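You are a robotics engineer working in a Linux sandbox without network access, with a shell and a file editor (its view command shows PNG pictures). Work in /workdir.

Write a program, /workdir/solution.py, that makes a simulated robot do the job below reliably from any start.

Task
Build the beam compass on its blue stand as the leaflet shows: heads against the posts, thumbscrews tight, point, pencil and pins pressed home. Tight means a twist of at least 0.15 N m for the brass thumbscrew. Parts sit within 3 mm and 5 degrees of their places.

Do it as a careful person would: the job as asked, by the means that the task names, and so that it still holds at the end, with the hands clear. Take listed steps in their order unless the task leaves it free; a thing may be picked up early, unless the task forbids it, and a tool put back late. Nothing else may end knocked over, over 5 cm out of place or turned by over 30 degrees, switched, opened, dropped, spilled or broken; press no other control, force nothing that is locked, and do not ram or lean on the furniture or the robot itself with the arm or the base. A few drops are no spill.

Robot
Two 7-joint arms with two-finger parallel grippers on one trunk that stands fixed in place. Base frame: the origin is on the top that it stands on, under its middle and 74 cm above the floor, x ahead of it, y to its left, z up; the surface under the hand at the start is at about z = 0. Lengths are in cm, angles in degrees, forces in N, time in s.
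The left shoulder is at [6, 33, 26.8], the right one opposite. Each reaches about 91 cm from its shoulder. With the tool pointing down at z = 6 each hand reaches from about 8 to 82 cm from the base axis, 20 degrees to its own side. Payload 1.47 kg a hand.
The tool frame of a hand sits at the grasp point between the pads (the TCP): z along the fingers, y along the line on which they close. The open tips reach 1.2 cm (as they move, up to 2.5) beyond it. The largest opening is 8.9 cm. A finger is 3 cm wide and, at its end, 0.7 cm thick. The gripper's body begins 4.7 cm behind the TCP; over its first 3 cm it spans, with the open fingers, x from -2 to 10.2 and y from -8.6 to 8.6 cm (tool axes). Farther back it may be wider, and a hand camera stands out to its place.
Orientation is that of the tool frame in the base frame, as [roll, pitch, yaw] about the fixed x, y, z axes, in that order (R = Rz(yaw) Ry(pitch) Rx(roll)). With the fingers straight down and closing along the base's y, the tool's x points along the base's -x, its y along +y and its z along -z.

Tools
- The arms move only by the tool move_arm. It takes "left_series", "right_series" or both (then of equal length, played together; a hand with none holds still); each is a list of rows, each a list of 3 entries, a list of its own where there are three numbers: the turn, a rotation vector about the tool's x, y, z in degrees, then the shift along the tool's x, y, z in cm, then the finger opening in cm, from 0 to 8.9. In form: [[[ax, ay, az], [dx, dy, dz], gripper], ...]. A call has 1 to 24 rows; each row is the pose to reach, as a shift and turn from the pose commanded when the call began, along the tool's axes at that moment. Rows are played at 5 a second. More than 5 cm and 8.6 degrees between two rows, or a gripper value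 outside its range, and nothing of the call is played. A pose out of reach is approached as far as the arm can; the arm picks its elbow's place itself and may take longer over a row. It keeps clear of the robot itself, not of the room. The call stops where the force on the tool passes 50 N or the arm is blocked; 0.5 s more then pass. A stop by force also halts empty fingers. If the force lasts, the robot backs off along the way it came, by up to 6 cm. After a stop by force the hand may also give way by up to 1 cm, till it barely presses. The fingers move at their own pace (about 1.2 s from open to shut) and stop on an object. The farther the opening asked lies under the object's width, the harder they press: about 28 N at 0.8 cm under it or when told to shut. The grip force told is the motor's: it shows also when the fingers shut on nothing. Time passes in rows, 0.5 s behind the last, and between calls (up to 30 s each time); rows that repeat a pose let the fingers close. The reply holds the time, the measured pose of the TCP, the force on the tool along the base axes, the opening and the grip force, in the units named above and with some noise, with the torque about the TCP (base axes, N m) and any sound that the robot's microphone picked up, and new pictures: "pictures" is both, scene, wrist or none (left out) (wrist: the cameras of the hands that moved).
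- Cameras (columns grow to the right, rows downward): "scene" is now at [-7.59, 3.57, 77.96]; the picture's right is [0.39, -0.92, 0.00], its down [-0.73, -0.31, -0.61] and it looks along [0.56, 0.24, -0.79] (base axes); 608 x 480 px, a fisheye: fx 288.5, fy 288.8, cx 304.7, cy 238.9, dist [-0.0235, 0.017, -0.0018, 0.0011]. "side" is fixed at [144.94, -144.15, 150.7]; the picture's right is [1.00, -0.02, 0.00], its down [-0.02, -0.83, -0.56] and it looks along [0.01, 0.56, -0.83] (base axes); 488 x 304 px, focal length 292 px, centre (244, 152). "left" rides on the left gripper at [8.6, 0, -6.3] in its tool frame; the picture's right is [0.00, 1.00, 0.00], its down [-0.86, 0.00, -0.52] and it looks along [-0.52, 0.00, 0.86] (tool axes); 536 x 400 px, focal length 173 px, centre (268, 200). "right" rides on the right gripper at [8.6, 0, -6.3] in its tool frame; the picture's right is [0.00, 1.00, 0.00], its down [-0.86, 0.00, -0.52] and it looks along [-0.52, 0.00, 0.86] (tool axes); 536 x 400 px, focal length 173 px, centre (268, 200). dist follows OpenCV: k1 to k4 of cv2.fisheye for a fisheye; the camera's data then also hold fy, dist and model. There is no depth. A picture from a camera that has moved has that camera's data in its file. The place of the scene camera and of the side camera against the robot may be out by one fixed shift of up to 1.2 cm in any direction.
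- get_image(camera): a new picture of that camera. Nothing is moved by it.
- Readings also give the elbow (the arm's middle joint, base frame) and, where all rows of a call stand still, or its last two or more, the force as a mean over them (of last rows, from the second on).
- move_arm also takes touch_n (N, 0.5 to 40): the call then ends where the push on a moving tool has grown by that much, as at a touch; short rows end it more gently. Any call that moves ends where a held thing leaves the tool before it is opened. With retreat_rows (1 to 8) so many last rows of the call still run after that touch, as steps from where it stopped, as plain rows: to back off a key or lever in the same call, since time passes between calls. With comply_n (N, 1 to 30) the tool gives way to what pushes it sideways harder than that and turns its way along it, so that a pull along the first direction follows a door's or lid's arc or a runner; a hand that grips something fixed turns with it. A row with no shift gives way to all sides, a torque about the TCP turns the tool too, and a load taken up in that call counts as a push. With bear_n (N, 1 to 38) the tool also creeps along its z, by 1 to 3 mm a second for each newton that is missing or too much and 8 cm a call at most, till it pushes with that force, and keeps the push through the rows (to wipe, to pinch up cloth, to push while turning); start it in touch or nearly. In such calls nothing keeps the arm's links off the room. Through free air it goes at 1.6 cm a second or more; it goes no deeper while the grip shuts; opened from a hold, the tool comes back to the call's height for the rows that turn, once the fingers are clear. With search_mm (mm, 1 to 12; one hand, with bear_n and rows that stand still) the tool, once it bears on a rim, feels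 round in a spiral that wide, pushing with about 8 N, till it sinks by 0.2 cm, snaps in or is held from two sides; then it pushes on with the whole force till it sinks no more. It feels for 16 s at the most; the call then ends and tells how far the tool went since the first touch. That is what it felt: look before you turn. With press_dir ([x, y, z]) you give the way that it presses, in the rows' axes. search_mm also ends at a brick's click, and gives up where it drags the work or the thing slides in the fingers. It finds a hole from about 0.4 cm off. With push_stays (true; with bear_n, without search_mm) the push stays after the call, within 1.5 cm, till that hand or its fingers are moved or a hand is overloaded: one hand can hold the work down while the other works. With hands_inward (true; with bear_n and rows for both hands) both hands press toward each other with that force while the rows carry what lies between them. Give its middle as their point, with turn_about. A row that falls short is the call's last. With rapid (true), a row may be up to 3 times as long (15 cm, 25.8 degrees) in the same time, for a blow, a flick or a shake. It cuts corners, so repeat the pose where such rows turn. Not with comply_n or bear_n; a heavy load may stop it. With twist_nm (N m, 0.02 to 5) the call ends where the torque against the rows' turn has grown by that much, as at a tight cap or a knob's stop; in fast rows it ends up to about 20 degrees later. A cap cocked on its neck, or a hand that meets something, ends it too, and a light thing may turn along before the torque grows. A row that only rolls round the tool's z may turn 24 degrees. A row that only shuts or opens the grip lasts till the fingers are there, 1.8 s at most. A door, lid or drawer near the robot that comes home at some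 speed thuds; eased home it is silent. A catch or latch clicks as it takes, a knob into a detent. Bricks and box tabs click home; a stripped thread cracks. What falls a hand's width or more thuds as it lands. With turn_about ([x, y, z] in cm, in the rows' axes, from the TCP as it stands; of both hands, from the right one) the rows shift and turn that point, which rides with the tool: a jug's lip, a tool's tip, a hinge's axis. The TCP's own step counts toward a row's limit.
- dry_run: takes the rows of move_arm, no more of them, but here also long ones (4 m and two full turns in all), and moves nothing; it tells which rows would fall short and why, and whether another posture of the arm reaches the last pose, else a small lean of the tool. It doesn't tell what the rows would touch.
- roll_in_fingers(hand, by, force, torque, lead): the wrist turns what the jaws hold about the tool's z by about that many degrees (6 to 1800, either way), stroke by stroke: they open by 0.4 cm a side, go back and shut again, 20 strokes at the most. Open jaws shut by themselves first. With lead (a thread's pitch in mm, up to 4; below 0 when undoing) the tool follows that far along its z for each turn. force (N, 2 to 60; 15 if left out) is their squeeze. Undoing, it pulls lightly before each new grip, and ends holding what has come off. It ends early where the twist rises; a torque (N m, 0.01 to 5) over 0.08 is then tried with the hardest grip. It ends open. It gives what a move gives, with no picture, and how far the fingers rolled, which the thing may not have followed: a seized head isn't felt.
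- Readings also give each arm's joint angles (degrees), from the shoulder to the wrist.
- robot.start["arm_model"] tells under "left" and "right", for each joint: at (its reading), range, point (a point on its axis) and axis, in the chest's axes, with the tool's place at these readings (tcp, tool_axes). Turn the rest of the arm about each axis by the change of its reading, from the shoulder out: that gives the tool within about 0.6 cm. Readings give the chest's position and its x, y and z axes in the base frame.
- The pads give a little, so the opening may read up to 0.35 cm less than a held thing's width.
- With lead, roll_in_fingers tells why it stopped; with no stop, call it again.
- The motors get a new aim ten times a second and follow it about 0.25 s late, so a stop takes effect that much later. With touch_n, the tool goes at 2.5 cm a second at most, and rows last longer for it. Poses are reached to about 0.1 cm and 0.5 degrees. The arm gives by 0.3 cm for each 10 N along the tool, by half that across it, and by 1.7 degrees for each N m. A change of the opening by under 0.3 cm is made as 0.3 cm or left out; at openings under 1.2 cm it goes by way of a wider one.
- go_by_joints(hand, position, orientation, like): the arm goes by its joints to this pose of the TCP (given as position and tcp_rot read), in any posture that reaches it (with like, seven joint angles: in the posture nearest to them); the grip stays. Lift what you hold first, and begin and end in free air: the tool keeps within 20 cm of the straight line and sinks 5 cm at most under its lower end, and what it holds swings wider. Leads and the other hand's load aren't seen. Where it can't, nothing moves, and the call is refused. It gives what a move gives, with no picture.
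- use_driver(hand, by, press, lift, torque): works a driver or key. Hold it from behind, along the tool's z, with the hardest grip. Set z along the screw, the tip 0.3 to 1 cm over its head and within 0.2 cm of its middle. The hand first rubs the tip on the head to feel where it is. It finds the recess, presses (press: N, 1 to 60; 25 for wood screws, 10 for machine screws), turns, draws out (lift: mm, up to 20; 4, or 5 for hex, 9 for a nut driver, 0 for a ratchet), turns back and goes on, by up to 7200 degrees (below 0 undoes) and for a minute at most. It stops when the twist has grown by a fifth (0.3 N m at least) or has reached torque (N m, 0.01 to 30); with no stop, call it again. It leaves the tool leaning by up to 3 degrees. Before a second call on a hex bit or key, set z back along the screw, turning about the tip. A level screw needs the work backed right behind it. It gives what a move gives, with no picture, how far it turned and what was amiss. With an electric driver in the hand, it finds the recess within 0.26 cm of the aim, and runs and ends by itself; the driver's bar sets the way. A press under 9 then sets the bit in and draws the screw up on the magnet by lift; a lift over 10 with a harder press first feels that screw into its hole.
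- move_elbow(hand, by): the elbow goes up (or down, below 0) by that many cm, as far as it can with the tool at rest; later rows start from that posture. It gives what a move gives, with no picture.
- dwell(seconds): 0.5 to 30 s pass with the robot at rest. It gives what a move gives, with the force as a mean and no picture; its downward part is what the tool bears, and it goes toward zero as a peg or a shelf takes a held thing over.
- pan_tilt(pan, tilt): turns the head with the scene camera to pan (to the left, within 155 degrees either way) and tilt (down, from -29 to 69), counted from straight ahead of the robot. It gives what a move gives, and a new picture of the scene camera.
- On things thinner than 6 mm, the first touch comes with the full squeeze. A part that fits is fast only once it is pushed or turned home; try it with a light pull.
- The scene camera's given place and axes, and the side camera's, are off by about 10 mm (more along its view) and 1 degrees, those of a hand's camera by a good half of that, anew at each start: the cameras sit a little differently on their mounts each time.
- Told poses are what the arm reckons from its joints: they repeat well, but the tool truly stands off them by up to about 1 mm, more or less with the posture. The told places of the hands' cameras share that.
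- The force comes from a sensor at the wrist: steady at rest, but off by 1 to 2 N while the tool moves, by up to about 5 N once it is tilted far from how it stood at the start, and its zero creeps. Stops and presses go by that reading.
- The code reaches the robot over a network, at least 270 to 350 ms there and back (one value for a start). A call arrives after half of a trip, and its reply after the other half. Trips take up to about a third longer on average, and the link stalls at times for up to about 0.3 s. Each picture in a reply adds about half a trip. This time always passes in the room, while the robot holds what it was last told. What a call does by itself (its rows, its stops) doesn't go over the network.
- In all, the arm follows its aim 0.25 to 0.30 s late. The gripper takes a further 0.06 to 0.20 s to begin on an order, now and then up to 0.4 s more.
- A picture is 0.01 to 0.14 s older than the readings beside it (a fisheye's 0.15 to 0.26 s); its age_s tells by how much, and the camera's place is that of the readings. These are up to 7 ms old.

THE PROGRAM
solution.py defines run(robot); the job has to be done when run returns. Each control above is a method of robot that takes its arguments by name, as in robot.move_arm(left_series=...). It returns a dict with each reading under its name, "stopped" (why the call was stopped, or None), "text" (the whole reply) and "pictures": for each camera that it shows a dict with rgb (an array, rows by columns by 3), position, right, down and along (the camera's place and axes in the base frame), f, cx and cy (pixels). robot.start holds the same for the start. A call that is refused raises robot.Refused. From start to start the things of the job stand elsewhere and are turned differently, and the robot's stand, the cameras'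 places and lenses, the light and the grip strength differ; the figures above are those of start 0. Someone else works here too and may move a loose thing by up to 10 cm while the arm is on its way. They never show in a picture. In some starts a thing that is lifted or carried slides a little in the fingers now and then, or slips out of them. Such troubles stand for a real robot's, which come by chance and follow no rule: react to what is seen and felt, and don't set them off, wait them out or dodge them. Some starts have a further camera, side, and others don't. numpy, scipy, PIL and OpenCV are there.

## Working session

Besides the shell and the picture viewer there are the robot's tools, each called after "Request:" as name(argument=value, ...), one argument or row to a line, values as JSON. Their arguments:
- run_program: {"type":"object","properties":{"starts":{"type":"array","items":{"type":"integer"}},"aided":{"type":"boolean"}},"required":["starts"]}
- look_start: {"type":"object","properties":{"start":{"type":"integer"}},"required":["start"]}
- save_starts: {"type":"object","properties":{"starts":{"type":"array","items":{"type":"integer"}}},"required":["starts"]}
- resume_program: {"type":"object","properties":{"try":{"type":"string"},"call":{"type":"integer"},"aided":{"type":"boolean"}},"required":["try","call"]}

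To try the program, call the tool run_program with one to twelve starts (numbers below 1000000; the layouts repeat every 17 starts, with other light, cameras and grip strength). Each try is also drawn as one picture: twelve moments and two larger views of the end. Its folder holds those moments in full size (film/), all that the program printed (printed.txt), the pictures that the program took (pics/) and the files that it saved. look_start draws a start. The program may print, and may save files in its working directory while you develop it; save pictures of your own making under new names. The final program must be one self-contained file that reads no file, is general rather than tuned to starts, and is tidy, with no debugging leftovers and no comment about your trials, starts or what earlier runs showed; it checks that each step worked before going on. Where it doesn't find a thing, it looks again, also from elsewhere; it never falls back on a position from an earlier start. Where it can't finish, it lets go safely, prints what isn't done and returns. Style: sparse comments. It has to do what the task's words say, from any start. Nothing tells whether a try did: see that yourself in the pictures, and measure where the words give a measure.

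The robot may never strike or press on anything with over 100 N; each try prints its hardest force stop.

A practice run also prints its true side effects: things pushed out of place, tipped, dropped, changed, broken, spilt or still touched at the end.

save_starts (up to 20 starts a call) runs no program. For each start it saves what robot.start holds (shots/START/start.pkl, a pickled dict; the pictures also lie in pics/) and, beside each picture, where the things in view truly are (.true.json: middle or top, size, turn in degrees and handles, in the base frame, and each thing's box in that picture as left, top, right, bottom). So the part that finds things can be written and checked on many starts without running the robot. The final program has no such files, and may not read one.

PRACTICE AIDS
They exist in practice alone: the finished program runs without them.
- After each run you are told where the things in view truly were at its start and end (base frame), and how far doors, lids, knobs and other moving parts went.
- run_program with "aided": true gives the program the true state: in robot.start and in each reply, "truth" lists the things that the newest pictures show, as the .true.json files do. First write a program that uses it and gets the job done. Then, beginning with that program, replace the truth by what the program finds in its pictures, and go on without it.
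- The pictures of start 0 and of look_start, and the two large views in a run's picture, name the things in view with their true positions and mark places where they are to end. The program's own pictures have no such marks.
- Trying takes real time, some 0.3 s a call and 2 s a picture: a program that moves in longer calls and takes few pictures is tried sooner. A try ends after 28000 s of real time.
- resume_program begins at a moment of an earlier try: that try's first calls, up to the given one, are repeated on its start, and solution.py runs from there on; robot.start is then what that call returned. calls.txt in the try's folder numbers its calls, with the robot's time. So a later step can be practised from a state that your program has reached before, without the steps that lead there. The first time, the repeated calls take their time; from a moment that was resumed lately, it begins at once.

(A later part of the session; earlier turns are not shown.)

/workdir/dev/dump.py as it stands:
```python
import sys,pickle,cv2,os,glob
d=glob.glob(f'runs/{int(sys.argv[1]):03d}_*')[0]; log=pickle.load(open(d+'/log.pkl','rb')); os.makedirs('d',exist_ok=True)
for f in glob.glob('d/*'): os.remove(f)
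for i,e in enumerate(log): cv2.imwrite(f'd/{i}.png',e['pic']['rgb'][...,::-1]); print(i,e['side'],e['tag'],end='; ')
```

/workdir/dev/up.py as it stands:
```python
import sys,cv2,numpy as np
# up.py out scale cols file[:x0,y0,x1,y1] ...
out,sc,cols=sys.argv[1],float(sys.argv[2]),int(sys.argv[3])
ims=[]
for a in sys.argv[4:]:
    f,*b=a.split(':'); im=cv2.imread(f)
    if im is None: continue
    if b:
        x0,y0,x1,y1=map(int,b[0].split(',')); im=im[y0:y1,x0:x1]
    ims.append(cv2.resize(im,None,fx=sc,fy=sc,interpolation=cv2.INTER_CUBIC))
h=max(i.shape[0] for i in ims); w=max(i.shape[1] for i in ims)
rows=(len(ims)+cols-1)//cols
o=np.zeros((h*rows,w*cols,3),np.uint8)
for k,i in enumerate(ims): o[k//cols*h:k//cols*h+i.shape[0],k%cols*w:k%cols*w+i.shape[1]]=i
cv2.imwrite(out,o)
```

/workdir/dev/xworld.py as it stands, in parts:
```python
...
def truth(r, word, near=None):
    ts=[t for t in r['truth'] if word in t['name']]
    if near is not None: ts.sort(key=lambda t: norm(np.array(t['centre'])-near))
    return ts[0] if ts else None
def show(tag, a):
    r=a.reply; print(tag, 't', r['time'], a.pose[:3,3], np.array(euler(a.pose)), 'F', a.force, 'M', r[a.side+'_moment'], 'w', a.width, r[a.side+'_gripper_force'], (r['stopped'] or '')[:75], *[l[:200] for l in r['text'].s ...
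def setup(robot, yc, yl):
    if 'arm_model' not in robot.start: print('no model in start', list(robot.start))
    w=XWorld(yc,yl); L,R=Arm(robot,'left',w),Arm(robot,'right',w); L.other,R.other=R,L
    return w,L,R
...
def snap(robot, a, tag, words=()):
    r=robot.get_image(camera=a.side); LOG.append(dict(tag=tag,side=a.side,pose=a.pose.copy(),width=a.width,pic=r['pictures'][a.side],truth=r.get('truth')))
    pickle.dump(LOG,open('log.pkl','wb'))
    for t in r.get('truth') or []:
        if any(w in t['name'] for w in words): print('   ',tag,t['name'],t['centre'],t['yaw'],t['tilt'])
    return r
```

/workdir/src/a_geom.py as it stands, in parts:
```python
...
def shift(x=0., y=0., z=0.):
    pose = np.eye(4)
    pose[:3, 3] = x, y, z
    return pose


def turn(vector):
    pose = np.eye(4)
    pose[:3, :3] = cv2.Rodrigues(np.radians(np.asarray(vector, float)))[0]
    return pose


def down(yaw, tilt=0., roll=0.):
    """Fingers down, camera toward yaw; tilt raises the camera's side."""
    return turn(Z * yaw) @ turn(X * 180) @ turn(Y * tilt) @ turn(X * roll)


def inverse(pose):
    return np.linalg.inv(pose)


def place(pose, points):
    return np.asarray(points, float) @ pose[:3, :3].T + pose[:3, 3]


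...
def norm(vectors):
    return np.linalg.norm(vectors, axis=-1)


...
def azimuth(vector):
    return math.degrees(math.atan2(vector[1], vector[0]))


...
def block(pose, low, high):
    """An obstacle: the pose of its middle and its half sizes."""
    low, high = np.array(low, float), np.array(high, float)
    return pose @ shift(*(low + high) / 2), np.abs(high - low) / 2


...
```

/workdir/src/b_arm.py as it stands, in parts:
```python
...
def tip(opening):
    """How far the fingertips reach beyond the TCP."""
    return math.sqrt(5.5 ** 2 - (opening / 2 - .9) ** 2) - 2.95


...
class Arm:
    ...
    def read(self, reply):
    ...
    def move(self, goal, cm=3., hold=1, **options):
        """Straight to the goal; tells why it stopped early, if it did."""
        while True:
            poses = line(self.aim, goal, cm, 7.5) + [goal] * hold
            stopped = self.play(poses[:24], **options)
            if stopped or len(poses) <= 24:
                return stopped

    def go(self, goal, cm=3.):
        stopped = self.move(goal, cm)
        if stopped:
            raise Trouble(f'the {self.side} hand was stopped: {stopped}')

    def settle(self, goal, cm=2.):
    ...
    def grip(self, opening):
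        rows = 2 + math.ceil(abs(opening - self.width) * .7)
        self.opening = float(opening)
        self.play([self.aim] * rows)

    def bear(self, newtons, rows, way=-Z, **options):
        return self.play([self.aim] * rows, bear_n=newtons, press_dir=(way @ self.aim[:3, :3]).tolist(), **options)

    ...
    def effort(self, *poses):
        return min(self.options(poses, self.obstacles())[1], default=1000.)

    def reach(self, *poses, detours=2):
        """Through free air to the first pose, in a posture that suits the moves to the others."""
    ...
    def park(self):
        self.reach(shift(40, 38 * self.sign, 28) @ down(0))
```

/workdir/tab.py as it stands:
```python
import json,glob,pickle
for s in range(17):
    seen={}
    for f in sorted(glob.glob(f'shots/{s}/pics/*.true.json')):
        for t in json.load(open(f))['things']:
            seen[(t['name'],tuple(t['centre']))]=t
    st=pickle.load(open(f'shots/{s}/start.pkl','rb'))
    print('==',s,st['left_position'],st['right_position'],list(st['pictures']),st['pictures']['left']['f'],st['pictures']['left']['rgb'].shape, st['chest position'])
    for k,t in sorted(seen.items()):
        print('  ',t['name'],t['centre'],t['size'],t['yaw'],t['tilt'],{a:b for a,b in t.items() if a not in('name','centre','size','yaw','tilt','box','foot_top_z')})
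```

```bash
cd /workdir; python3 tab.py | tail -n +61 | grep -v "pencil\|centre point\|stand\|board" | cut -c1-100; ls d2 | head -3; python3 dev/up.py d/a.png 2 2 d2/36.png d2/5.png d2/26.png d2/29.png
```

```text
== 5 [39.43, 30.07, 33.09] [46.24, 0.31, 36.18] ['scene', 'right', 'left', 'side'] 173.2 (400, 536, 
   black stop pin [42.9, -27.1, 1.5] [1.2, 1.2, 2.2] 123.0 90 {}
   black stop pin [44.9, 39.9, 1.5] [1.2, 1.2, 2.2] -111.0 90 {}
   brass thumbscrew [37.9, -22.7, 1.7] [2.4, 2.4, 4.2] -36.0 74 {}
   brass thumbscrew [38.5, 36.0, 3.0] [2.4, 2.4, 4.2] 90.0 0 {}
   compass beam [54.0, 5.0, 2.7] [32.4, 1.2, 1.8] 90.0 0 {}
   compass leaflet [16.7, 0.4, 13.3] [42.0, 19.3, 26.5] 89.0 0 {}
   dark sliding head [32.1, -17.0, 2.7] [3.0, 5.3, 3.6] 9.0 0 {}
   red sliding head [36.1, 25.8, 2.7] [3.0, 5.3, 3.6] 19.0 0 {}
== 6 [34.43, 30.92, 36.8] [66.52, -33.02, 21.61] ['scene', 'right', 'left', 'side'] 173.2 (400, 536,
   black stop pin [47.4, 37.5, 1.5] [1.2, 1.2, 2.2] 129.0 90 {}
   brass thumbscrew [37.4, 37.4, 1.7] [2.4, 2.4, 4.2] 175.0 74 {}
   brass thumbscrew [37.8, -33.1, 1.7] [2.4, 2.4, 4.2] 176.0 74 {}
   compass beam [54.2, -2.0, 2.7] [32.4, 1.2, 1.8] -82.0 0 {}
   compass leaflet [16.5, 2.8, 13.3] [42.0, 19.3, 26.5] 91.0 0 {}
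   dark sliding head [33.8, -24.9, 2.7] [3.0, 5.3, 3.6] -59.0 0 {}
   red sliding head [39.5, 20.3, 2.7] [3.0, 5.3, 3.6] -163.0 0 {}
== 7 [39.0, 24.83, 34.2] [38.09, -9.06, 28.65] ['scene', 'right', 'left', 'side'] 173.2 (400, 536, 3
   black stop pin [41.8, -29.2, 1.5] [1.2, 1.2, 2.2] 123.0 90 {}
   black stop pin [47.2, 29.7, 1.5] [1.2, 1.2, 2.2] -94.0 90 {}
   brass thumbscrew [37.2, 28.5, 1.7] [2.4, 2.4, 4.2] 130.0 74 {}
   brass thumbscrew [39.3, -38.0, 1.7] [2.4, 2.4, 4.2] -145.0 74 {}
   compass beam [51.7, 0.4, 2.4] [32.4, 1.2, 1.8] 69.0 2 {}
   compass leaflet [16.2, 1.0, 13.3] [42.0, 19.3, 26.5] 88.0 0 {}
   dark sliding head [28.7, -25.3, 2.7] [3.0, 5.3, 3.6] 112.0 0 {}
   red sliding head [37.5, 20.1, 2.7] [3.0, 5.3, 3.6] -81.0 0 {}
== 8 [35.6, 29.58, 33.58] [45.95, -5.71, 34.81] ['scene', 'right', 'left', 'side'] 173.2 (400, 536, 
   black stop pin [43.2, -39.4, 1.5] [1.2, 1.2, 2.2] -96.0 90 {}
   black stop pin [46.3, 38.3, 1.5] [1.2, 1.2, 2.2] 132.0 90 {}
   brass thumbscrew [40.0, 39.5, 1.7] [2.4, 2.4, 4.2] -140.0 74 {}
   brass thumbscrew [41.2, -32.1, 1.7] [2.4, 2.4, 4.2] 18.0 74 {}
   compass beam [54.0, 0.0, 2.7] [32.4, 1.2, 1.8] 90.0 0 {}
   compass leaflet [16.1, -2.3, 13.3] [42.0, 19.3, 26.5] 91.0 0 {}
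   dark sliding head [33.0, -25.2, 2.7] [3.0, 5.3, 3.6] -93.0 0 {}
   red sliding head [38.0, 22.1, 2.7] [3.0, 5.3, 3.6] -148.0 0 {}
== 9 [48.63, 34.34, 26.28] [43.37, -33.01, 26.29] ['scene', 'right', 'left', 'side'] 173.2 (400, 536
   black stop pin [47.1, -34.2, 1.5] [1.2, 1.2, 2.2] -103.0 90 {}
   black stop pin [47.4, 39.8, 1.5] [1.2, 1.2, 2.2] 111.0 90 {}
   brass thumbscrew [38.4, -30.2, 1.7] [2.4, 2.4, 4.2] -3.0 74 {}
   brass thumbscrew [44.9, 35.0, 1.7] [2.4, 2.4, 4.2] 60.0 74 {}
   compass beam [53.4, 1.4, 2.5] [32.4, 1.2, 1.8] 101.0 2 {}
   dark sliding head [40.1, -20.0, 2.7] [3.0, 5.3, 3.6] -66.0 0 {}
   red sliding head [45.0, 24.5, 2.7] [3.0, 5.3, 3.6] 180.0 0 {}
== 10 [34.49, 34.86, 34.94] [66.54, -32.98, 21.54] ['scene', 'right', 'left', 'side'] 173.2 (400, 53
   black stop pin [47.7, 40.7, 1.5] [1.2, 1.2, 2.2] 165.0 90 {}
   brass thumbscrew [34.7, -35.2, 1.7] [2.4, 2.4, 4.2] -126.0 74 {}
   brass thumbscrew [44.5, 45.9, 1.7] [2.4, 2.4, 4.2] 136.0 74 {}
   compass beam [54.0, 5.0, 2.7] [32.4, 1.2, 1.8] 90.0 0 {}
   compass leaflet [16.8, 2.8, 13.3] [42.0, 19.3, 26.5] 91.0 0 {}
   dark sliding head [37.8, -18.7, 2.7] [3.0, 5.3, 3.6] -174.0 0 {}
   red sliding head [38.5, 26.7, 2.7] [3.0, 5.3, 3.6] 58.0 0 {}
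== 11 [43.62, 30.84, 28.94] [44.55, -12.56, 28.58] ['scene', 'right', 'left', 'side'] 173.2 (400, 53
   black stop pin [45.2, 29.1, 1.5] [1.2, 1.2, 2.2] -139.0 90 {}
   black stop pin [46.6, -41.5, 1.5] [1.2, 1.2, 2.2] 176.0 90 {}
   brass thumbscrew [35.8, -32.7, 1.7] [2.4, 2.4, 4.2] 146.0 74 {}
   brass thumbscrew [42.5, 37.0, 1.3] [2.4, 2.4, 4.2] 81.0 58 {}
   compass beam [54.0, -5.0, 2.7] [32.4, 1.2, 1.8] 90.0 0 {}
   compass leaflet [16.5, -5.3, 13.3] [42.0, 19.3, 26.5] 92.0 0 {}
   dark sliding head [31.6, -27.5, 2.7] [3.0, 5.3, 3.6] -79.0 0 {}
   red sliding head [43.6, 19.3, 2.7] [3.0, 5.3, 3.6] 24.0 0 {}
== 12 [38.35, 25.93, 34.62] [37.9, -9.86, 30.28] ['scene', 'right', 'left', 'side'] 173.2 (400, 536,
   black stop pin [44.3, -45.7, 1.5] [1.2, 1.2, 2.2] 141.0 90 {}
   black stop pin [44.3, 29.6, 1.5] [1.2, 1.2, 2.2] 124.0 90 {}
   brass thumbscrew [39.9, 33.0, 1.7] [2.4, 2.4, 4.2] 51.0 74 {}
   brass thumbscrew [40.6, -44.4, 1.7] [2.4, 2.4, 4.2] -67.0 74 {}
   compass beam [51.1, -9.5, 2.3] [32.4, 1.2, 1.8] -102.0 2 {}
   compass leaflet [16.2, 2.0, 13.3] [42.0, 19.3, 26.5] 88.0 0 {}
   dark sliding head [41.5, -25.6, 2.7] [3.0, 5.3, 3.6] -72.0 0 {}
   red sliding head [31.2, 18.5, 2.7] [3.0, 5.3, 3.6] 179.0 0 {}
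== 13 [41.93, 19.54, 29.05] [43.26, -16.54, 28.62] ['scene', 'right', 'left', 'side'] 173.2 (400, 53
   black stop pin [42.2, -36.5, 1.5] [1.2, 1.2, 2.2] 105.0 90 {}
   black stop pin [45.9, 28.4, 1.5] [1.2, 1.2, 2.2] -140.0 90 {}
   brass thumbscrew [33.5, -45.5, 1.7] [2.4, 2.4, 4.2] -99.0 74 {}
   brass thumbscrew [41.7, 25.9, 1.7] [2.4, 2.4, 4.2] 61.0 74 {}
   compass beam [53.4, -8.3, 2.4] [32.4, 1.2, 1.8] -81.0 2 {}
   compass leaflet [17.1, -2.9, 13.3] [42.0, 19.3, 26.5] 89.0 0 {}
   dark sliding head [33.8, -29.7, 2.7] [3.0, 5.3, 3.6] 3.0 0 {}
   red sliding head [37.6, 16.6, 2.7] [3.0, 5.3, 3.6] -125.0 0 {}
== 14 [39.85, 35.46, 30.25] [43.34, -32.98, 30.24] ['scene', 'right', 'left', 'side'] 173.2 (400, 53
   black stop pin [42.5, -30.1, 1.5] [1.2, 1.2, 2.2] 95.0 90 {}
   black stop pin [46.8, 38.1, 1.5] [1.2, 1.2, 2.2] 89.0 90 {}
   brass thumbscrew [38.4, -22.3, 1.7] [2.4, 2.4, 4.2] 42.0 74 {}
   brass thumbscrew [39.8, 38.1, 1.7] [2.4, 2.4, 4.2] 5.0 74 {}
   compass beam [55.5, 6.4, 1.8] [32.4, 1.2, 1.8] 69.0 0 {}
   dark sliding head [30.9, -15.1, 2.7] [3.0, 5.3, 3.6] 23.0 0 {}
   red sliding head [29.5, 32.0, 2.7] [3.0, 5.3, 3.6] -133.0 0 {}
== 15 [33.57, 31.88, 36.22] [66.54, -33.02, 21.66] ['scene', 'right', 'left', 'side'] 173.2 (400, 53
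   black stop pin [45.0, -31.1, 1.5] [1.2, 1.2, 2.2] 150.0 90 {}
   black stop pin [45.3, 38.4, 1.5] [1.2, 1.2, 2.2] -129.0 90 {}
   brass thumbscrew [37.5, -31.1, 1.7] [2.4, 2.4, 4.2] -118.0 74 {}
   brass thumbscrew [39.1, 40.7, 1.7] [2.4, 2.4, 4.2] 132.0 74 {}
   compass beam [54.1, 9.2, 2.7] [32.4, 1.2, 1.8] 91.0 0 {}
   compass leaflet [16.7, 3.3, 13.3] [42.0, 19.3, 26.5] 92.0 0 {}
   dark sliding head [42.3, -17.4, 2.7] [3.0, 5.3, 3.6] -27.0 0 {}
   red sliding head [36.3, 29.8, 2.7] [3.0, 5.3, 3.6] -68.0 0 {}
== 16 [38.92, 25.06, 31.57] [37.85, -10.02, 33.9] ['scene', 'right', 'left', 'side'] 173.2 (400, 536
   black stop pin [43.8, 28.5, 1.5] [1.2, 1.2, 2.2] -159.0 90 {}
   black stop pin [47.0, -41.2, 1.5] [1.2, 1.2, 2.2] 136.0 90 {}
   brass thumbscrew [34.3, -43.4, 1.7] [2.4, 2.4, 4.2] -126.0 74 {}
   brass thumbscrew [35.3, 32.5, 1.7] [2.4, 2.4, 4.2] 161.0 74 {}
   compass beam [52.4, -1.2, 2.5] [32.4, 1.2, 1.8] -110.0 2 {}
   compass leaflet [16.8, -1.6, 13.3] [42.0, 19.3, 26.5] 91.0 0 {}
   dark sliding head [32.2, -33.2, 2.7] [3.0, 5.3, 3.6] 102.0 0 {}
   red sliding head [34.9, 13.4, 2.7] [3.0, 5.3, 3.6] 81.0 0 {}
0.png
1.png
10.png
```

View /workdir/d/a.png

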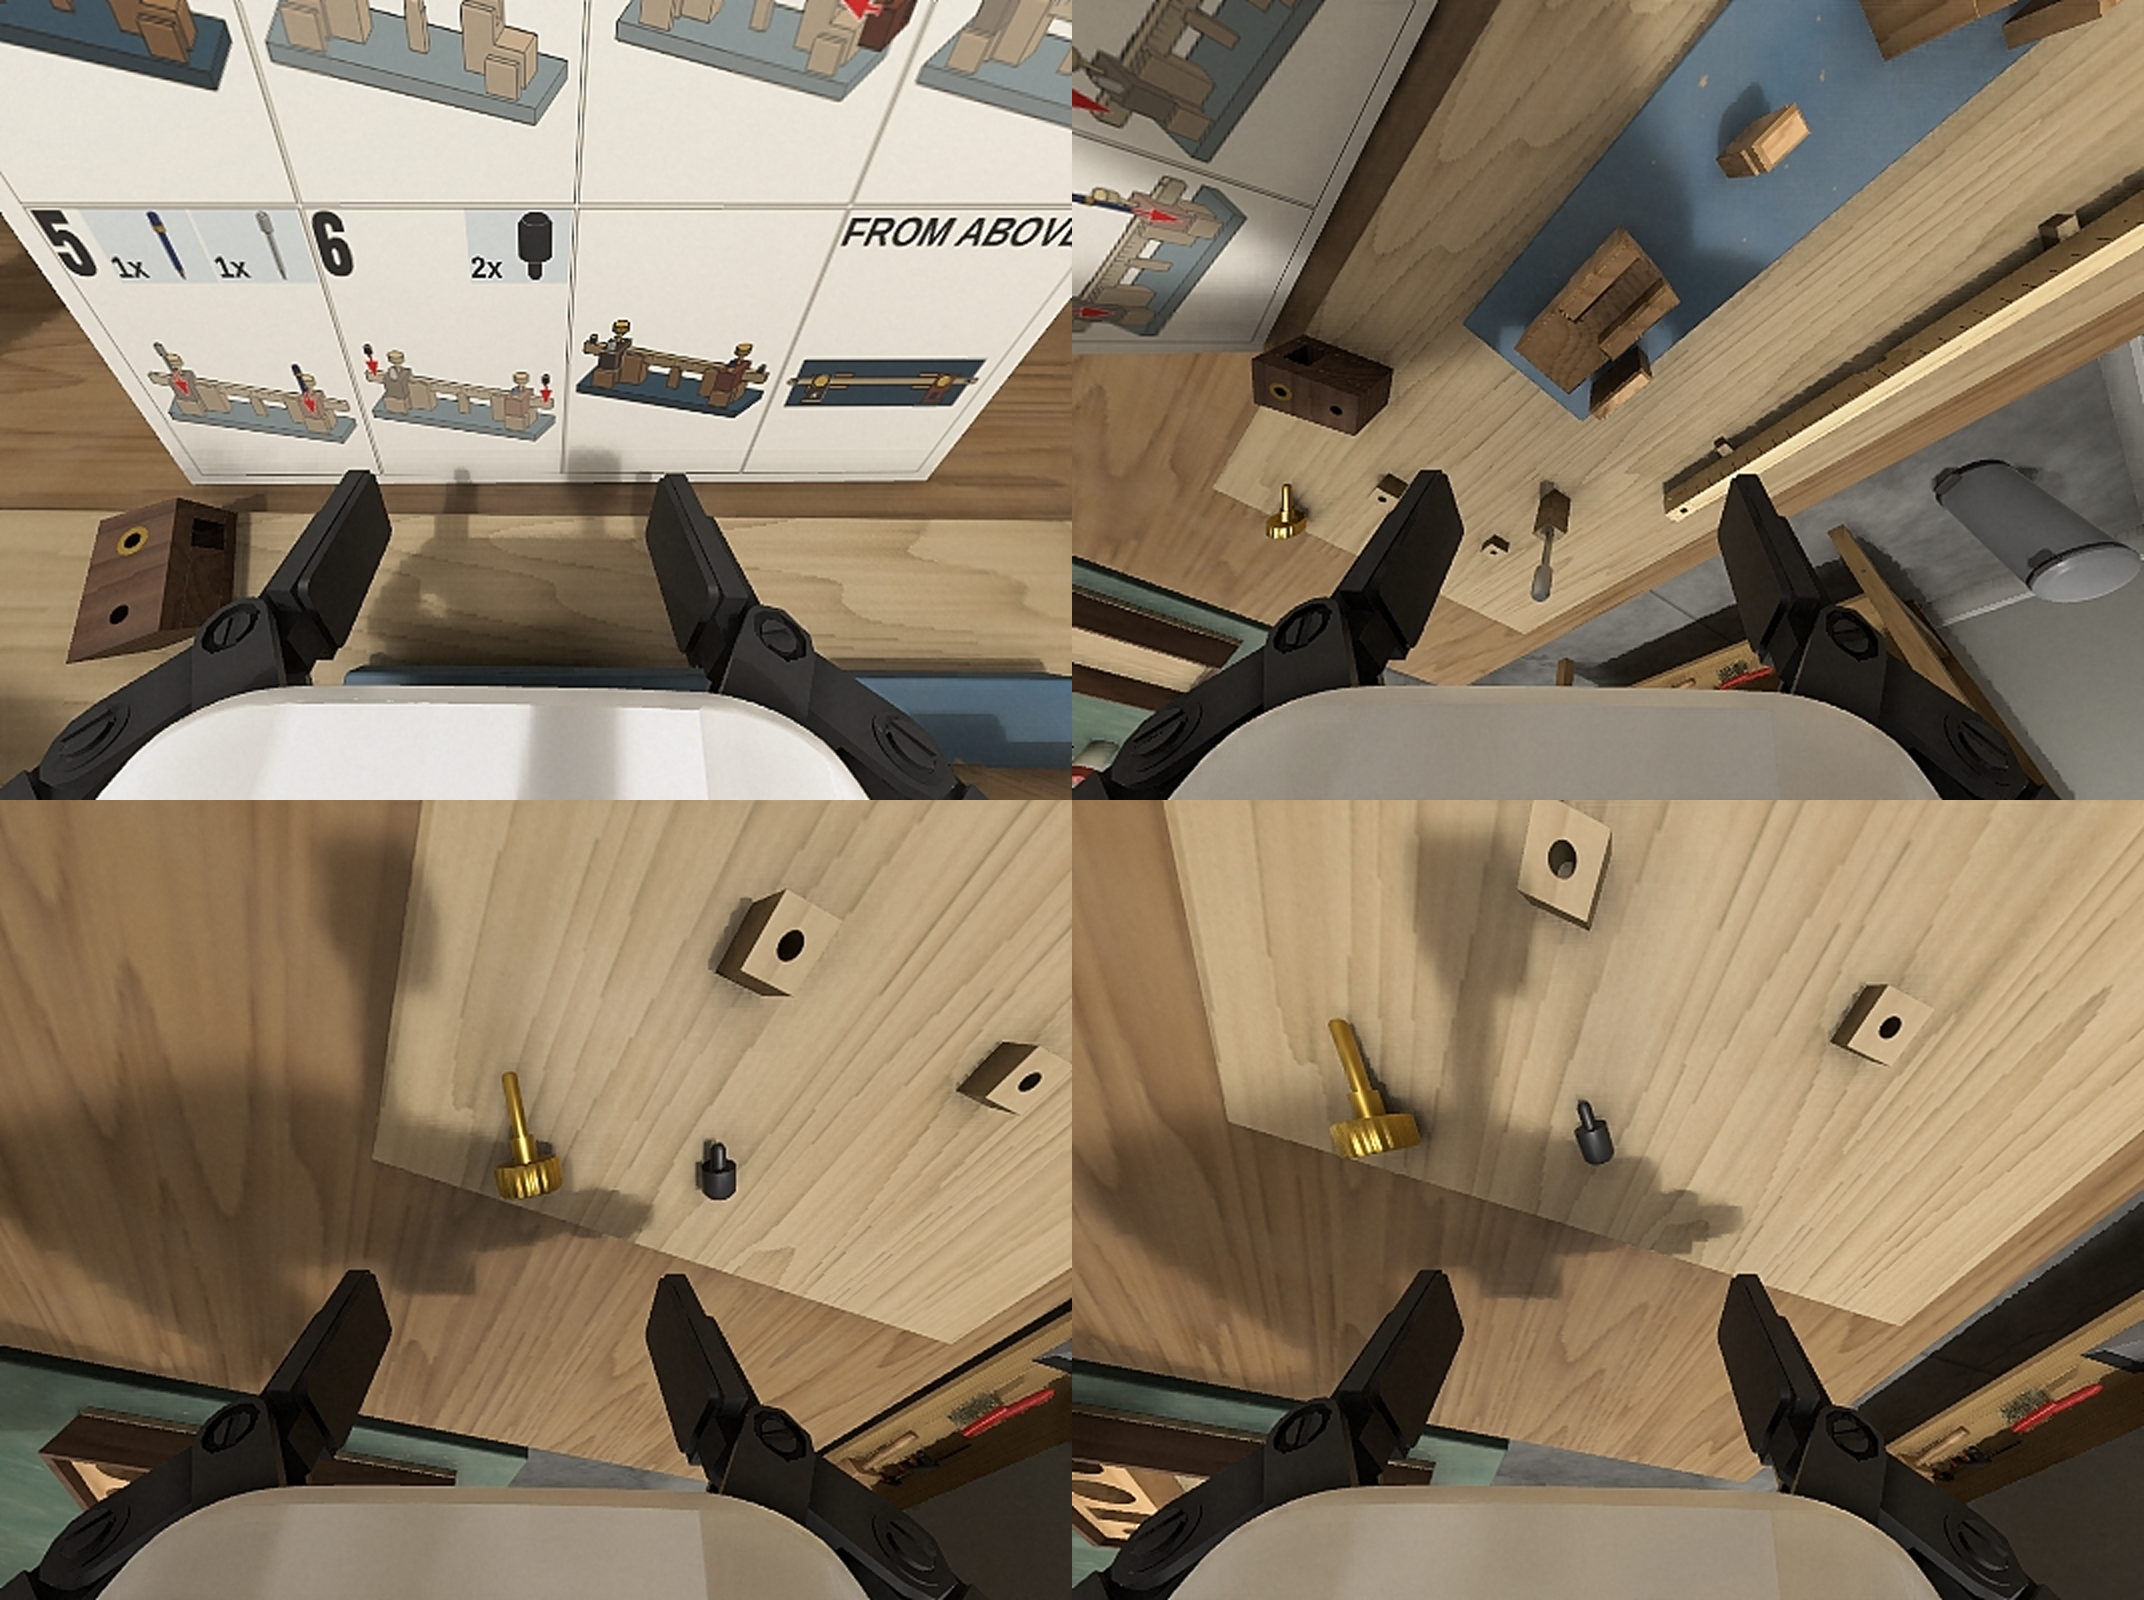

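```bash
cd /workdir; cat > dev/x5.py <<'EOF'
def hold(a,S):
    s=a.sign; at=S@shift(0,6.7*s,8.5+tip(0))@down(90*s)
    a.reach(shift(z=5)@at,at); a.grip(0); a.go(shift(z=.5)@at); a.move(shift(z=-.5)@at,cm=.15,hold=0,touch_n=3); show('holdtouch',a)
    a.bear(14,10,push_stays=True,comply_n=1); show('hold',a)
def run(robot):
    w,L,R=setup(robot,5,-1.1); S=w.S
    L.park(); R.park()
    g=shift(54,5,1.8+.3+2.53)@down(90); put=S@shift(0,0,6.7+.3+2.53)@down(90)
    R.reach(shift(z=10)@g, g, shift(z=10)@g, shift(z=5)@put, put); R.grip(4)
    R.settle(g); R.grip(0); R.go(shift(z=10)@g); R.settle(shift(z=2.2)@put)
    R.move(shift(z=-.6)@put,cm=.15,hold=0,touch_n=6,comply_n=1.5); show('touch',R); R.bear(6,10,comply_n=1); show('bear',R)
    R.grip(4); R.go(shift(z=6)@put); snap(robot,R,'putup',['beam','stand'])
    for a,c,az in ((R,(31.6,-18.9),20),(L,(31.0,30.6),2)):
        s=a.sign; word='dark' if s<0 else 'red'
        G=shift(0,.4*s,1.2+1.5)@down(-90*s)
        end=S@shift(1.25,10.5*s,5.9); start=shift(0,8.2*s,0)@end
        for k in range(3):
            H=shift(*c,.9)@turn(Z*az)
            a.reach(shift(z=10)@H@G,H@G); a.grip(7.5); a.go(shift(z=5)@H@G); robot.dwell(seconds=1)
            t=truth(snap(robot,a,'near',['head']),word)
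            if norm(np.array(t['centre'][:2])-c)<.3: break
            c,az=t['centre'][:2],t['yaw']-90; a.go(shift(z=10)@H@G)
        a.settle(H@G); a.grip(0); show('grip',a); a.go(shift(z=10)@H@G); snap(robot,a,'lifthead')
        a.reach(shift(z=6)@start@G,start@G,end@G); a.settle(start@G); show('start',a); t=truth(snap(robot,a,'start',['head','beam']),word)
        if t['tilt']>1 or abs(t['centre'][2]-7.7)>.15: print('slid'); return
        hold(a.other,S)
        for k in range(1,18):
            st=a.move(shift(0,-s*.5*k,0)@start@G,cm=.25,hold=2,touch_n=12); show('slide',a)
            if st: break
        snap(robot,a,'slid',['head','beam','stand'])
        a.grip(7.5); a.go(shift(z=8)@a.pose); snap(robot,a,'headup',['head','beam'])
        a.other.go(shift(z=8)@a.other.pose); a.park(); a.other.park()
    snap(robot,R,'done',['head','beam','stand'])
EOF
cat src/a_geom.py src/b_arm.py dev/xworld.py dev/x5.py > solution.py
```

```text
(no output)
```

Request:
run_program(
  starts=[2],
  aided=true,
)

```text
start 2: the program crashed; ended at 23 s after 8 calls; force stops 0; side effects: none; picture: runs/015_start2/film.png
truly, at the start (base frame, cm): compass beam middle [54.0, 5.0, 2.7], turned 90.0 degrees; dark sliding head middle [31.6, -18.9, 2.7], turned 110.0 degrees; red sliding head middle [31.0, 30.6, 2.7], turned 92.0 degrees; brass thumbscrew middle [33.7, -33.5, 1.7], turned 166.0 degrees; steel centre point middle [48.5, -18.0, 4.9], turned 90.0 degrees; black stop pin middle [41.4, -32.3, 1.5], turned -144.0 degrees; brass thumbscrew middle [37.3, 41.5, 1.7], turned 75.0 degrees; blue pencil stub middle [48.6, 28.0, 4.9], turned 90.0 degrees; black stop pin middle [47.6, 42.3, 1.5], turned -176.0 degrees; compass stand middle [39.5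, 5.0, 4.6], turned 90.0 degrees; compass leaflet middle [17.0, -1.1, 13.3], turned 91.0 degrees; compass board middle [44.5, 5.0, 2.2], turned 90.0 degrees
truly, at the end (base frame, cm): compass beam middle [46.4, 5.0, 1.8], turned 90.0 degrees; dark sliding head middle [31.6, -18.9, 2.7], turned 110.0 degrees; red sliding head middle [31.0, 30.6, 2.7], turned 92.0 degrees; black stop pin middle [41.4, -32.3, 1.5], turned -144.0 degrees; brass thumbscrew middle [37.3, 41.5, 1.7], turned 75.0 degrees; blue pencil stub middle [48.6, 28.0, 4.9], turned 90.0 degrees; black stop pin middle [47.6, 42.3, 1.5], turned -176.0 degrees; compass stand middle [39.5, 5.0, 4.6], turned 90.0 degrees; compass board middle [44.5, 5.0, 2.2], turned 90.0 degrees; compass leaflet middle [17.0, -1.1, 13.3], turned 91.0 degrees
Traceback (most recent call last):
  File "solution.py", line 367, in run
    R.settle(g); R.grip(0); R.go(shift(z=10)@g); R.settle(shift(z=2.2)@put)
                                                 ~~~~~~~~^^^^^^^^^^^^^^^^^^
  File "solution.py", line 236, in settle
    self.go(goal, cm)
    ~~~~~~~^^^^^^^^^^
  File "solution.py", line 232, in go
    raise Trouble(f'the {self.side} hand was stopped: {stopped}')
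<run_path>.Trouble: the right hand was stopped: stopped in row 7 (right hand): the held thing left the tool; the commanded pose is now the measured one
```

```bash
cd /workdir; python3 - <<'EOF'
s=open('dev/x5.py').read()
a=s.index("    L.park(); R.park()\n"); b=s.index("    for a,c,az in")
open('dev/x5.py','w').write(s[:a]+"    R.opening=4.\n"+s[b:])
EOF
cat src/a_geom.py src/b_arm.py dev/xworld.py dev/x5.py > solution.py
```

```text
(no output)
```

Request:
resume_program(
  try="runs/014_start2",
  call=12,
  aided=true,
)

```text
start 2: the program ran to its end; ended at 59 s after 15 calls; force stops 0; side effects: bc head0 is still touched; picture: runs/016_start2/film.png
truly, at the start (base frame, cm): compass beam middle [54.0, 5.0, 2.7], turned 90.0 degrees; dark sliding head middle [31.6, -18.9, 2.7], turned 110.0 degrees; red sliding head middle [31.0, 30.6, 2.7], turned 92.0 degrees; brass thumbscrew middle [33.7, -33.5, 1.7], turned 166.0 degrees; steel centre point middle [48.5, -18.0, 4.9], turned 90.0 degrees; black stop pin middle [41.4, -32.3, 1.5], turned -144.0 degrees; brass thumbscrew middle [37.3, 41.5, 1.7], turned 75.0 degrees; blue pencil stub middle [48.6, 28.0, 4.9], turned 90.0 degrees; black stop pin middle [47.6, 42.3, 1.5], turned -176.0 degrees; compass stand middle [39.5, 5.0, 4.6], turned 90.0 degrees; compass leaflet middle [17.0, -1.1, 13.3], turned 91.0 degrees; compass board middle [44.5, 5.0, 2.2], turned 90.0 degrees
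truly, at the end (base frame, cm): compass beam middle [39.0, 5.0, 7.6], turned 90.0 degrees; dark sliding head middle [40.3, -13.7, 5.1], turned 90.0 degrees; red sliding head middle [31.0, 30.6, 2.7], turned 92.0 degrees; brass thumbscrew middle [33.7, -33.5, 1.7], turned 166.0 degrees; steel centre point middle [48.5, -18.0, 4.9], turned 90.0 degrees; black stop pin middle [41.4, -32.3, 1.5], turned -144.0 degrees; brass thumbscrew middle [37.3, 41.5, 1.7], turned 75.0 degrees; blue pencil stub middle [48.6, 28.0, 4.9], turned 90.0 degrees; black stop pin middle [47.6, 42.3, 1.5], turned -176.0 degrees; compass stand middle [39.5, 5.0, 4.6], turned 90.0 degrees; compass board middle [44.5, 5.0, 2.2], turned 90.0 degrees; compass leaflet middle [17.0, -1.1, 13.3], turned 91.0 degrees
    near dark sliding head [31.6, -18.9, 2.7] 110.0 0
    near red sliding head [31.0, 30.6, 2.7] 92.0 0
grip t 50.7 [ 31.72 -19.22   3.57] [179.8  -0.2 110. ] F [-0.2 -0.3  0.1] M [0.03, -0.06, 0.0] w 5.28 27.6 
start t 57.9 [ 40.29 -14.06   8.57] [-180.     0.1   90.2] F [ 0.1 -0.2 -0.3] M [0.02, 0.02, 0.01] w 5.31 27.4 
    start compass beam [39.0, 5.0, 7.6] 90.0 0
    start dark sliding head [40.3, -13.7, 5.1] 90.0 18
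    start red sliding head [31.0, 30.6, 2.7] 92.0 0
slid
```

```bash
cd /workdir; python3 - <<'EOF'
s=open('dev/x5.py').read()
s=s.replace("    R.opening=4.\n","""    L.park(); R.park()
    g=shift(54,5,1.8+.3+2.53)@down(90); put=S@shift(0,0,6.7+.3+2.53)@down(90)
    R.reach(shift(z=10)@g, g, shift(z=10)@g, shift(z=5)@put, put); R.grip(4)
    R.settle(g); R.grip(0); R.go(shift(z=10)@g); R.settle(shift(z=2.2)@put)
    R.move(shift(z=-.6)@put,cm=.15,hold=0,touch_n=6,comply_n=1.5); show('touch',R); R.bear(6,10,comply_n=1); show('bear',R)
    R.grip(4); R.go(shift(z=6)@put); snap(robot,R,'putup',['beam','stand'])
""")
open('dev/x5.py','w').write(s)
EOF
cat src/a_geom.py src/b_arm.py dev/xworld.py dev/x5.py > solution.py
```

```text
(no output)
```

Request:
run_program(
  starts=[19],
  aided=true,
)

```text
start 19: the program ran to its end; ended at 201 s after 102 calls; force stops 0; side effects: none; picture: runs/017_start19/film.png
truly, at the start (base frame, cm): compass beam middle [54.0, 5.0, 2.7], turned 90.0 degrees; dark sliding head middle [31.6, -18.9, 2.7], turned 110.0 degrees; red sliding head middle [31.0, 30.6, 2.7], turned 92.0 degrees; brass thumbscrew middle [33.7, -33.5, 1.7], turned 166.0 degrees; steel centre point middle [48.5, -18.0, 4.9], turned 90.0 degrees; black stop pin middle [41.4, -32.3, 1.5], turned -144.0 degrees; brass thumbscrew middle [37.3, 41.5, 1.7], turned 75.0 degrees; blue pencil stub middle [48.6, 28.0, 4.9], turned 90.0 degrees; black stop pin middle [47.6, 42.3, 1.5], turned -176.0 degrees; compass stand middle [39.5, 5.0, 4.6], turned 90.0 degrees; compass board middle [44.5, 5.0, 2.2], turned 90.0 degrees; compass leaflet middle [17.0, -1.1, 13.3], turned 91.0 degrees
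truly, at the end (base frame, cm): compass beam middle [39.0, 5.0, 7.6], turned 90.0 degrees; dark sliding head middle [40.2, -5.5, 7.7], turned 90.0 degrees; red sliding head middle [40.2, 15.5, 7.7], turned 90.0 degrees; brass thumbscrew middle [33.7, -33.5, 1.7], turned 165.0 degrees; steel centre point middle [48.5, -17.9, 4.9], turned 90.0 degrees; black stop pin middle [41.4, -32.3, 1.5], turned -144.0 degrees; brass thumbscrew middle [37.3, 41.5, 1.7], turned 74.0 degrees; black stop pin middle [47.6, 42.3, 1.5], turned -175.0 degrees; compass stand middle [39.5, 5.0, 4.6], turned 90.0 degrees; compass board middle [44.5, 5.0, 2.2], turned 90.0 degrees
10.92] [-179.9    0.   -90.1] F [ 1.2  0.6 12.4] M [-0.05, -0.01, 0.0] w 0.0 22.1 
slide t 158.0 [40.28 23.66  8.59] [-180.     0.1  -90. ] F [ 0.2  0.1 -0.3] M [-0.02, 0.03, 0.01] w 5.27 27.5 
slide t 159.8 [40.26 23.18  8.57] [-180.     0.1  -90. ] F [ 0.3  0.2 -0.5] M [-0.04, 0.06, 0.01] w 5.27 27.9 
slide t 161.7 [40.25 22.59  8.57] [-180.     0.1  -90. ] F [ 0.4  0.2 -0.5] M [-0.03, 0.07, 0.0] w 5.27 27.6 
slide t 163.3 [40.21 22.12  8.61] [-180.     0.1  -90. ] F [ 0.1  0.8 -1.8] M [-0.06, 0.03, 0.0] w 5.27 27.7 
slide t 165.2 [40.27 21.62  8.62] [-180.     0.1  -90. ] F [-0.1  0.2 -0.2] M [-0.05, 0.01, 0.0] w 5.27 27.3 
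slide t 167.0 [40.28 21.09  8.6 ] [-180.     0.1  -90. ] F [ 0.3  0.3 -0.1] M [-0.05, 0.05, 0.0] w 5.27 27.1 
slide t 168.6 [40.25 20.61  8.59] [-180.     0.1  -90. ] F [-0.1  0.  -0.4] M [-0.01, -0.01, 0.0] w 5.27 27.6 
slide t 170.5 [40.24 20.1   8.58] [-180.     0.1  -90. ] F [ 0.1  0.  -0.4] M [0.0, 0.01, 0.0] w 5.27 27.6 
slide t 172.3 [40.25 19.55  8.62] [-180.     0.1  -90. ] F [ 0.2  0.1 -0.2] M [-0.04, 0.03, 0.01] w 5.27 27.7 
slide t 173.9 [40.23 19.09  8.6 ] [-180.     0.1  -90. ] F [ 0.3 -0.1  0.1] M [0.01, 0.06, -0.01] w 5.27 26.9 
slide t 175.6 [40.24 18.56  8.58] [-179.9   -0.4  -90. ] F [-0.2  0.  -0.3] M [-0.01, -0.03, 0.01] w 5.27 27.4 
slide t 177.2 [40.24 18.1   8.57] [-179.9   -0.4  -90. ] F [-0.1 -0.1 -0.7] M [0.0, 0.0, 0.0] w 5.27 27.3 
slide t 179.1 [40.26 17.58  8.63] [-180.     0.1  -90. ] F [ 0.1  0.2 -0.3] M [-0.03, 0.01, 0.0] w 5.27 27.5 
slide t 180.7 [40.23 17.11  8.59] [-180.     0.1  -90. ] F [ 0.1  0.1 -0.2] M [-0.03, 0.02, 0.0] w 5.27 27.2 
slide t 182.5 [40.26 16.58  8.59] [-180.     0.1  -90. ] F [-0.4  0.3 -0.5] M [-0.03, 0.02, -0.01] w 5.27 27.6 
slide t 184.2 [40.28 16.08  8.59] [-180.     0.1  -90. ] F [-0.3 -0.1 -0.2] M [0.0, -0.04, 0.0] w 5.27 28.0 
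slide t 185.8 [40.27 15.79  8.57] [179.9   0.2 -90. ] F [-0.6  5.5  1.3] M [0.0, 0.07, -0.07] w 5.27 27.5 
    slid compass beam [39.0, 5.0, 7.6] 90.0 0
    slid dark sliding head [40.2, -5.4, 7.6] 90.0 0
    slid red sliding head [40.2, 15.5, 7.7] 90.0 0
    slid compass stand [39.5, 5.0, 4.6] 90.0 0
    headup compass beam [39.0, 5.0, 7.6] 90.0 0
    headup dark sliding head [40.2, -5.4, 7.6] 90.0 0
    headup red sliding head [40.2, 15.5, 7.6] 90.0 0
    done compass beam [39.0, 5.0, 7.6] 90.0 0
    done dark sliding head [40.2, -5.5, 7.7] 90.0 1
    done red sliding head [40.2, 15.5, 7.7] 90.0 1
    done compass stand [39.5, 5.0, 4.6] 90.0 0
```

```bash
cd /workdir; cat > dev/x6.py <<'EOF'
def lying(c, az, tilt, half):
    return shift(*c)@turn(Z*az)@turn(Y*-tilt)@shift(z=-half)
def run(robot):
    w,L,R=setup(robot,5,-1.1); S=w.S
    w.b+=[block(S,(-.6,-16.2,6.7),(.6,16.2,8.5)),block(S,(-1.4,9,5.9),(3.9,12,9.5)),block(S,(-1.4,-12,5.9),(3.9,-9,9.5))]
    R.opening=7.5; L.opening=7.5
    for a,c,az in ((R,(33.7,-33.5,1.7),123.5),):
        s=a.sign
        P=lying(c,az,74,2.1); knob=place(P,(0,0,3.6)); print('knob',knob,P[:3,3])
        g=shift(knob[0],knob[1],1.15+2.54)@down(az+180); G=inverse(P)@g
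        a.reach(shift(z=10)@g,g); a.grip(4); a.go(shift(z=3.5)@g); snap(robot,a,'near',['screw']); a.settle(g); snap(robot,a,'around'); a.grip(0); show('grip',a)
        a.go(shift(z=14)@g); snap(robot,a,'lifted',['screw'])
        B=S@shift(0,10.5*s,9.5)
        for yaw in range(0,360,20):
            put=B@turn(Z*yaw)@G; print(yaw, round(azimuth(put[:3,2])), round(a.effort(shift(z=6)@put,put,put@shift(z=-5))))
        put=B@turn(Z*(-120*s+180))@G
        a.reach(shift(z=6)@put,put,put@shift(z=-5)); a.settle(shift(z=1)@put); snap(robot,a,'above',['screw','head'])
        a.settle(shift(z=.2)@put); show('over',a); snap(robot,a,'over',['screw'])
        for k in range(1,14):
            st=a.move(shift(z=.2-.1*k)@put,cm=.1,hold=2,touch_n=5); show('in',a)
            if st: break
        snap(robot,a,'in',['screw','head'])
        a.grip(4); snap(robot,a,'let',['screw']); a.go(a.aim@shift(z=-5)); snap(robot,a,'back',['screw'])
EOF
cat src/a_geom.py src/b_arm.py dev/xworld.py dev/x6.py > solution.py
```

```text
(no output)
```

Request:
resume_program(
  try="runs/017_start19",
  call=101,
  aided=true,
)

```text
start 19: the program crashed; ended at 214 s after 8 calls; force stops 0; side effects: none; picture: runs/018_start19/film.png
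truly, at the start (base frame, cm): compass beam middle [54.0, 5.0, 2.7], turned 90.0 degrees; dark sliding head middle [31.6, -18.9, 2.7], turned 110.0 degrees; red sliding head middle [31.0, 30.6, 2.7], turned 92.0 degrees; brass thumbscrew middle [33.7, -33.5, 1.7], turned 166.0 degrees; steel centre point middle [48.5, -18.0, 4.9], turned 90.0 degrees; black stop pin middle [41.4, -32.3, 1.5], turned -144.0 degrees; brass thumbscrew middle [37.3, 41.5, 1.7], turned 75.0 degrees; blue pencil stub middle [48.6, 28.0, 4.9], turned 90.0 degrees; black stop pin middle [47.6, 42.3, 1.5], turned -176.0 degrees; compass stand middle [39.5, 5.0, 4.6], turned 90.0 degrees; compass board middle [44.5, 5.0, 2.2], turned 90.0 degrees; compass leaflet middle [17.0, -1.1, 13.3], turned 91.0 degrees
truly, at the end (base frame, cm): compass beam middle [39.0, 5.0, 7.6], turned 90.0 degrees; dark sliding head middle [40.2, -5.5, 7.7], turned 90.0 degrees; red sliding head middle [40.2, 15.5, 7.7], turned 90.0 degrees; brass thumbscrew middle [38.5, -40.9, 0.8], turned 172.0 degrees; steel centre point middle [48.5, -17.9, 4.9], turned 90.0 degrees; black stop pin middle [41.4, -32.3, 1.5], turned -144.0 degrees; brass thumbscrew middle [37.3, 41.5, 1.7], turned 74.0 degrees; blue pencil stub middle [48.6, 28.0, 4.9], turned 90.0 degrees; black stop pin middle [47.6, 42.3, 1.5], turned -175.0 degrees; compass leaflet middle [17.0, -1.1, 13.3], turned 91.0 degrees; compass stand middle [39.5, 5.0, 4.6], turned 90.0 degrees; compass board middle [44.5, 5.0, 2.2], turned 90.0 degrees
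knob [ 34.5  -34.7    2.11] [ 32.59 -31.82   1.12]
    near brass thumbscrew [33.7, -33.5, 1.7] 165.0 73
    near brass thumbscrew [37.3, 41.5, 1.7] 74.0 73
grip t 211.8 [ 34.49 -34.69   3.71] [179.9   0.  -56.4] F [-0.1 -0.2  0.4] M [0.02, -0.03, 0.0] w 2.33 27.7 
Traceback (most recent call last):
  File "solution.py", line 369, in run
    a.go(shift(z=14)@g); snap(robot,a,'lifted',['screw'])
    ~~~~^^^^^^^^^^^^^^^
  File "solution.py", line 232, in go
    raise Trouble(f'the {self.side} hand was stopped: {stopped}')
<run_path>.Trouble: the right hand was stopped: stopped in row 6 (right hand): the held thing left the tool; the commanded pose is now the measured one
```

```bash
cd /workdir; python3 dev/dump.py 18; ls runs/018_start19 runs/018_start19/film; tail -9 runs/018_start19/calls.txt; python3 dev/up.py d/a.png 2 2 d/0.png d/1.png
```

```text
0 right near; 1 right around; runs/018_start19:
calls.txt
film
film.png
log.pkl
pics
printed.txt
solution.py

runs/018_start19/film:
00_0s.png
01_21s.png
02_34s.png
03_52s.png
04_71s.png
05_88s.png
06_98s.png
07_117s.png
08_138s.png
09_165s.png
10_184s.png
11_214s.png
101 200.0 s move_arm
102 202.8 s go_by_joints
103 205.5 s move_arm
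104 207.1 s move_arm
105 207.4 s get_image
106 209.0 s move_arm
107 209.3 s get_image
108 211.8 s move_arm
109 214.1 s move_arm
```

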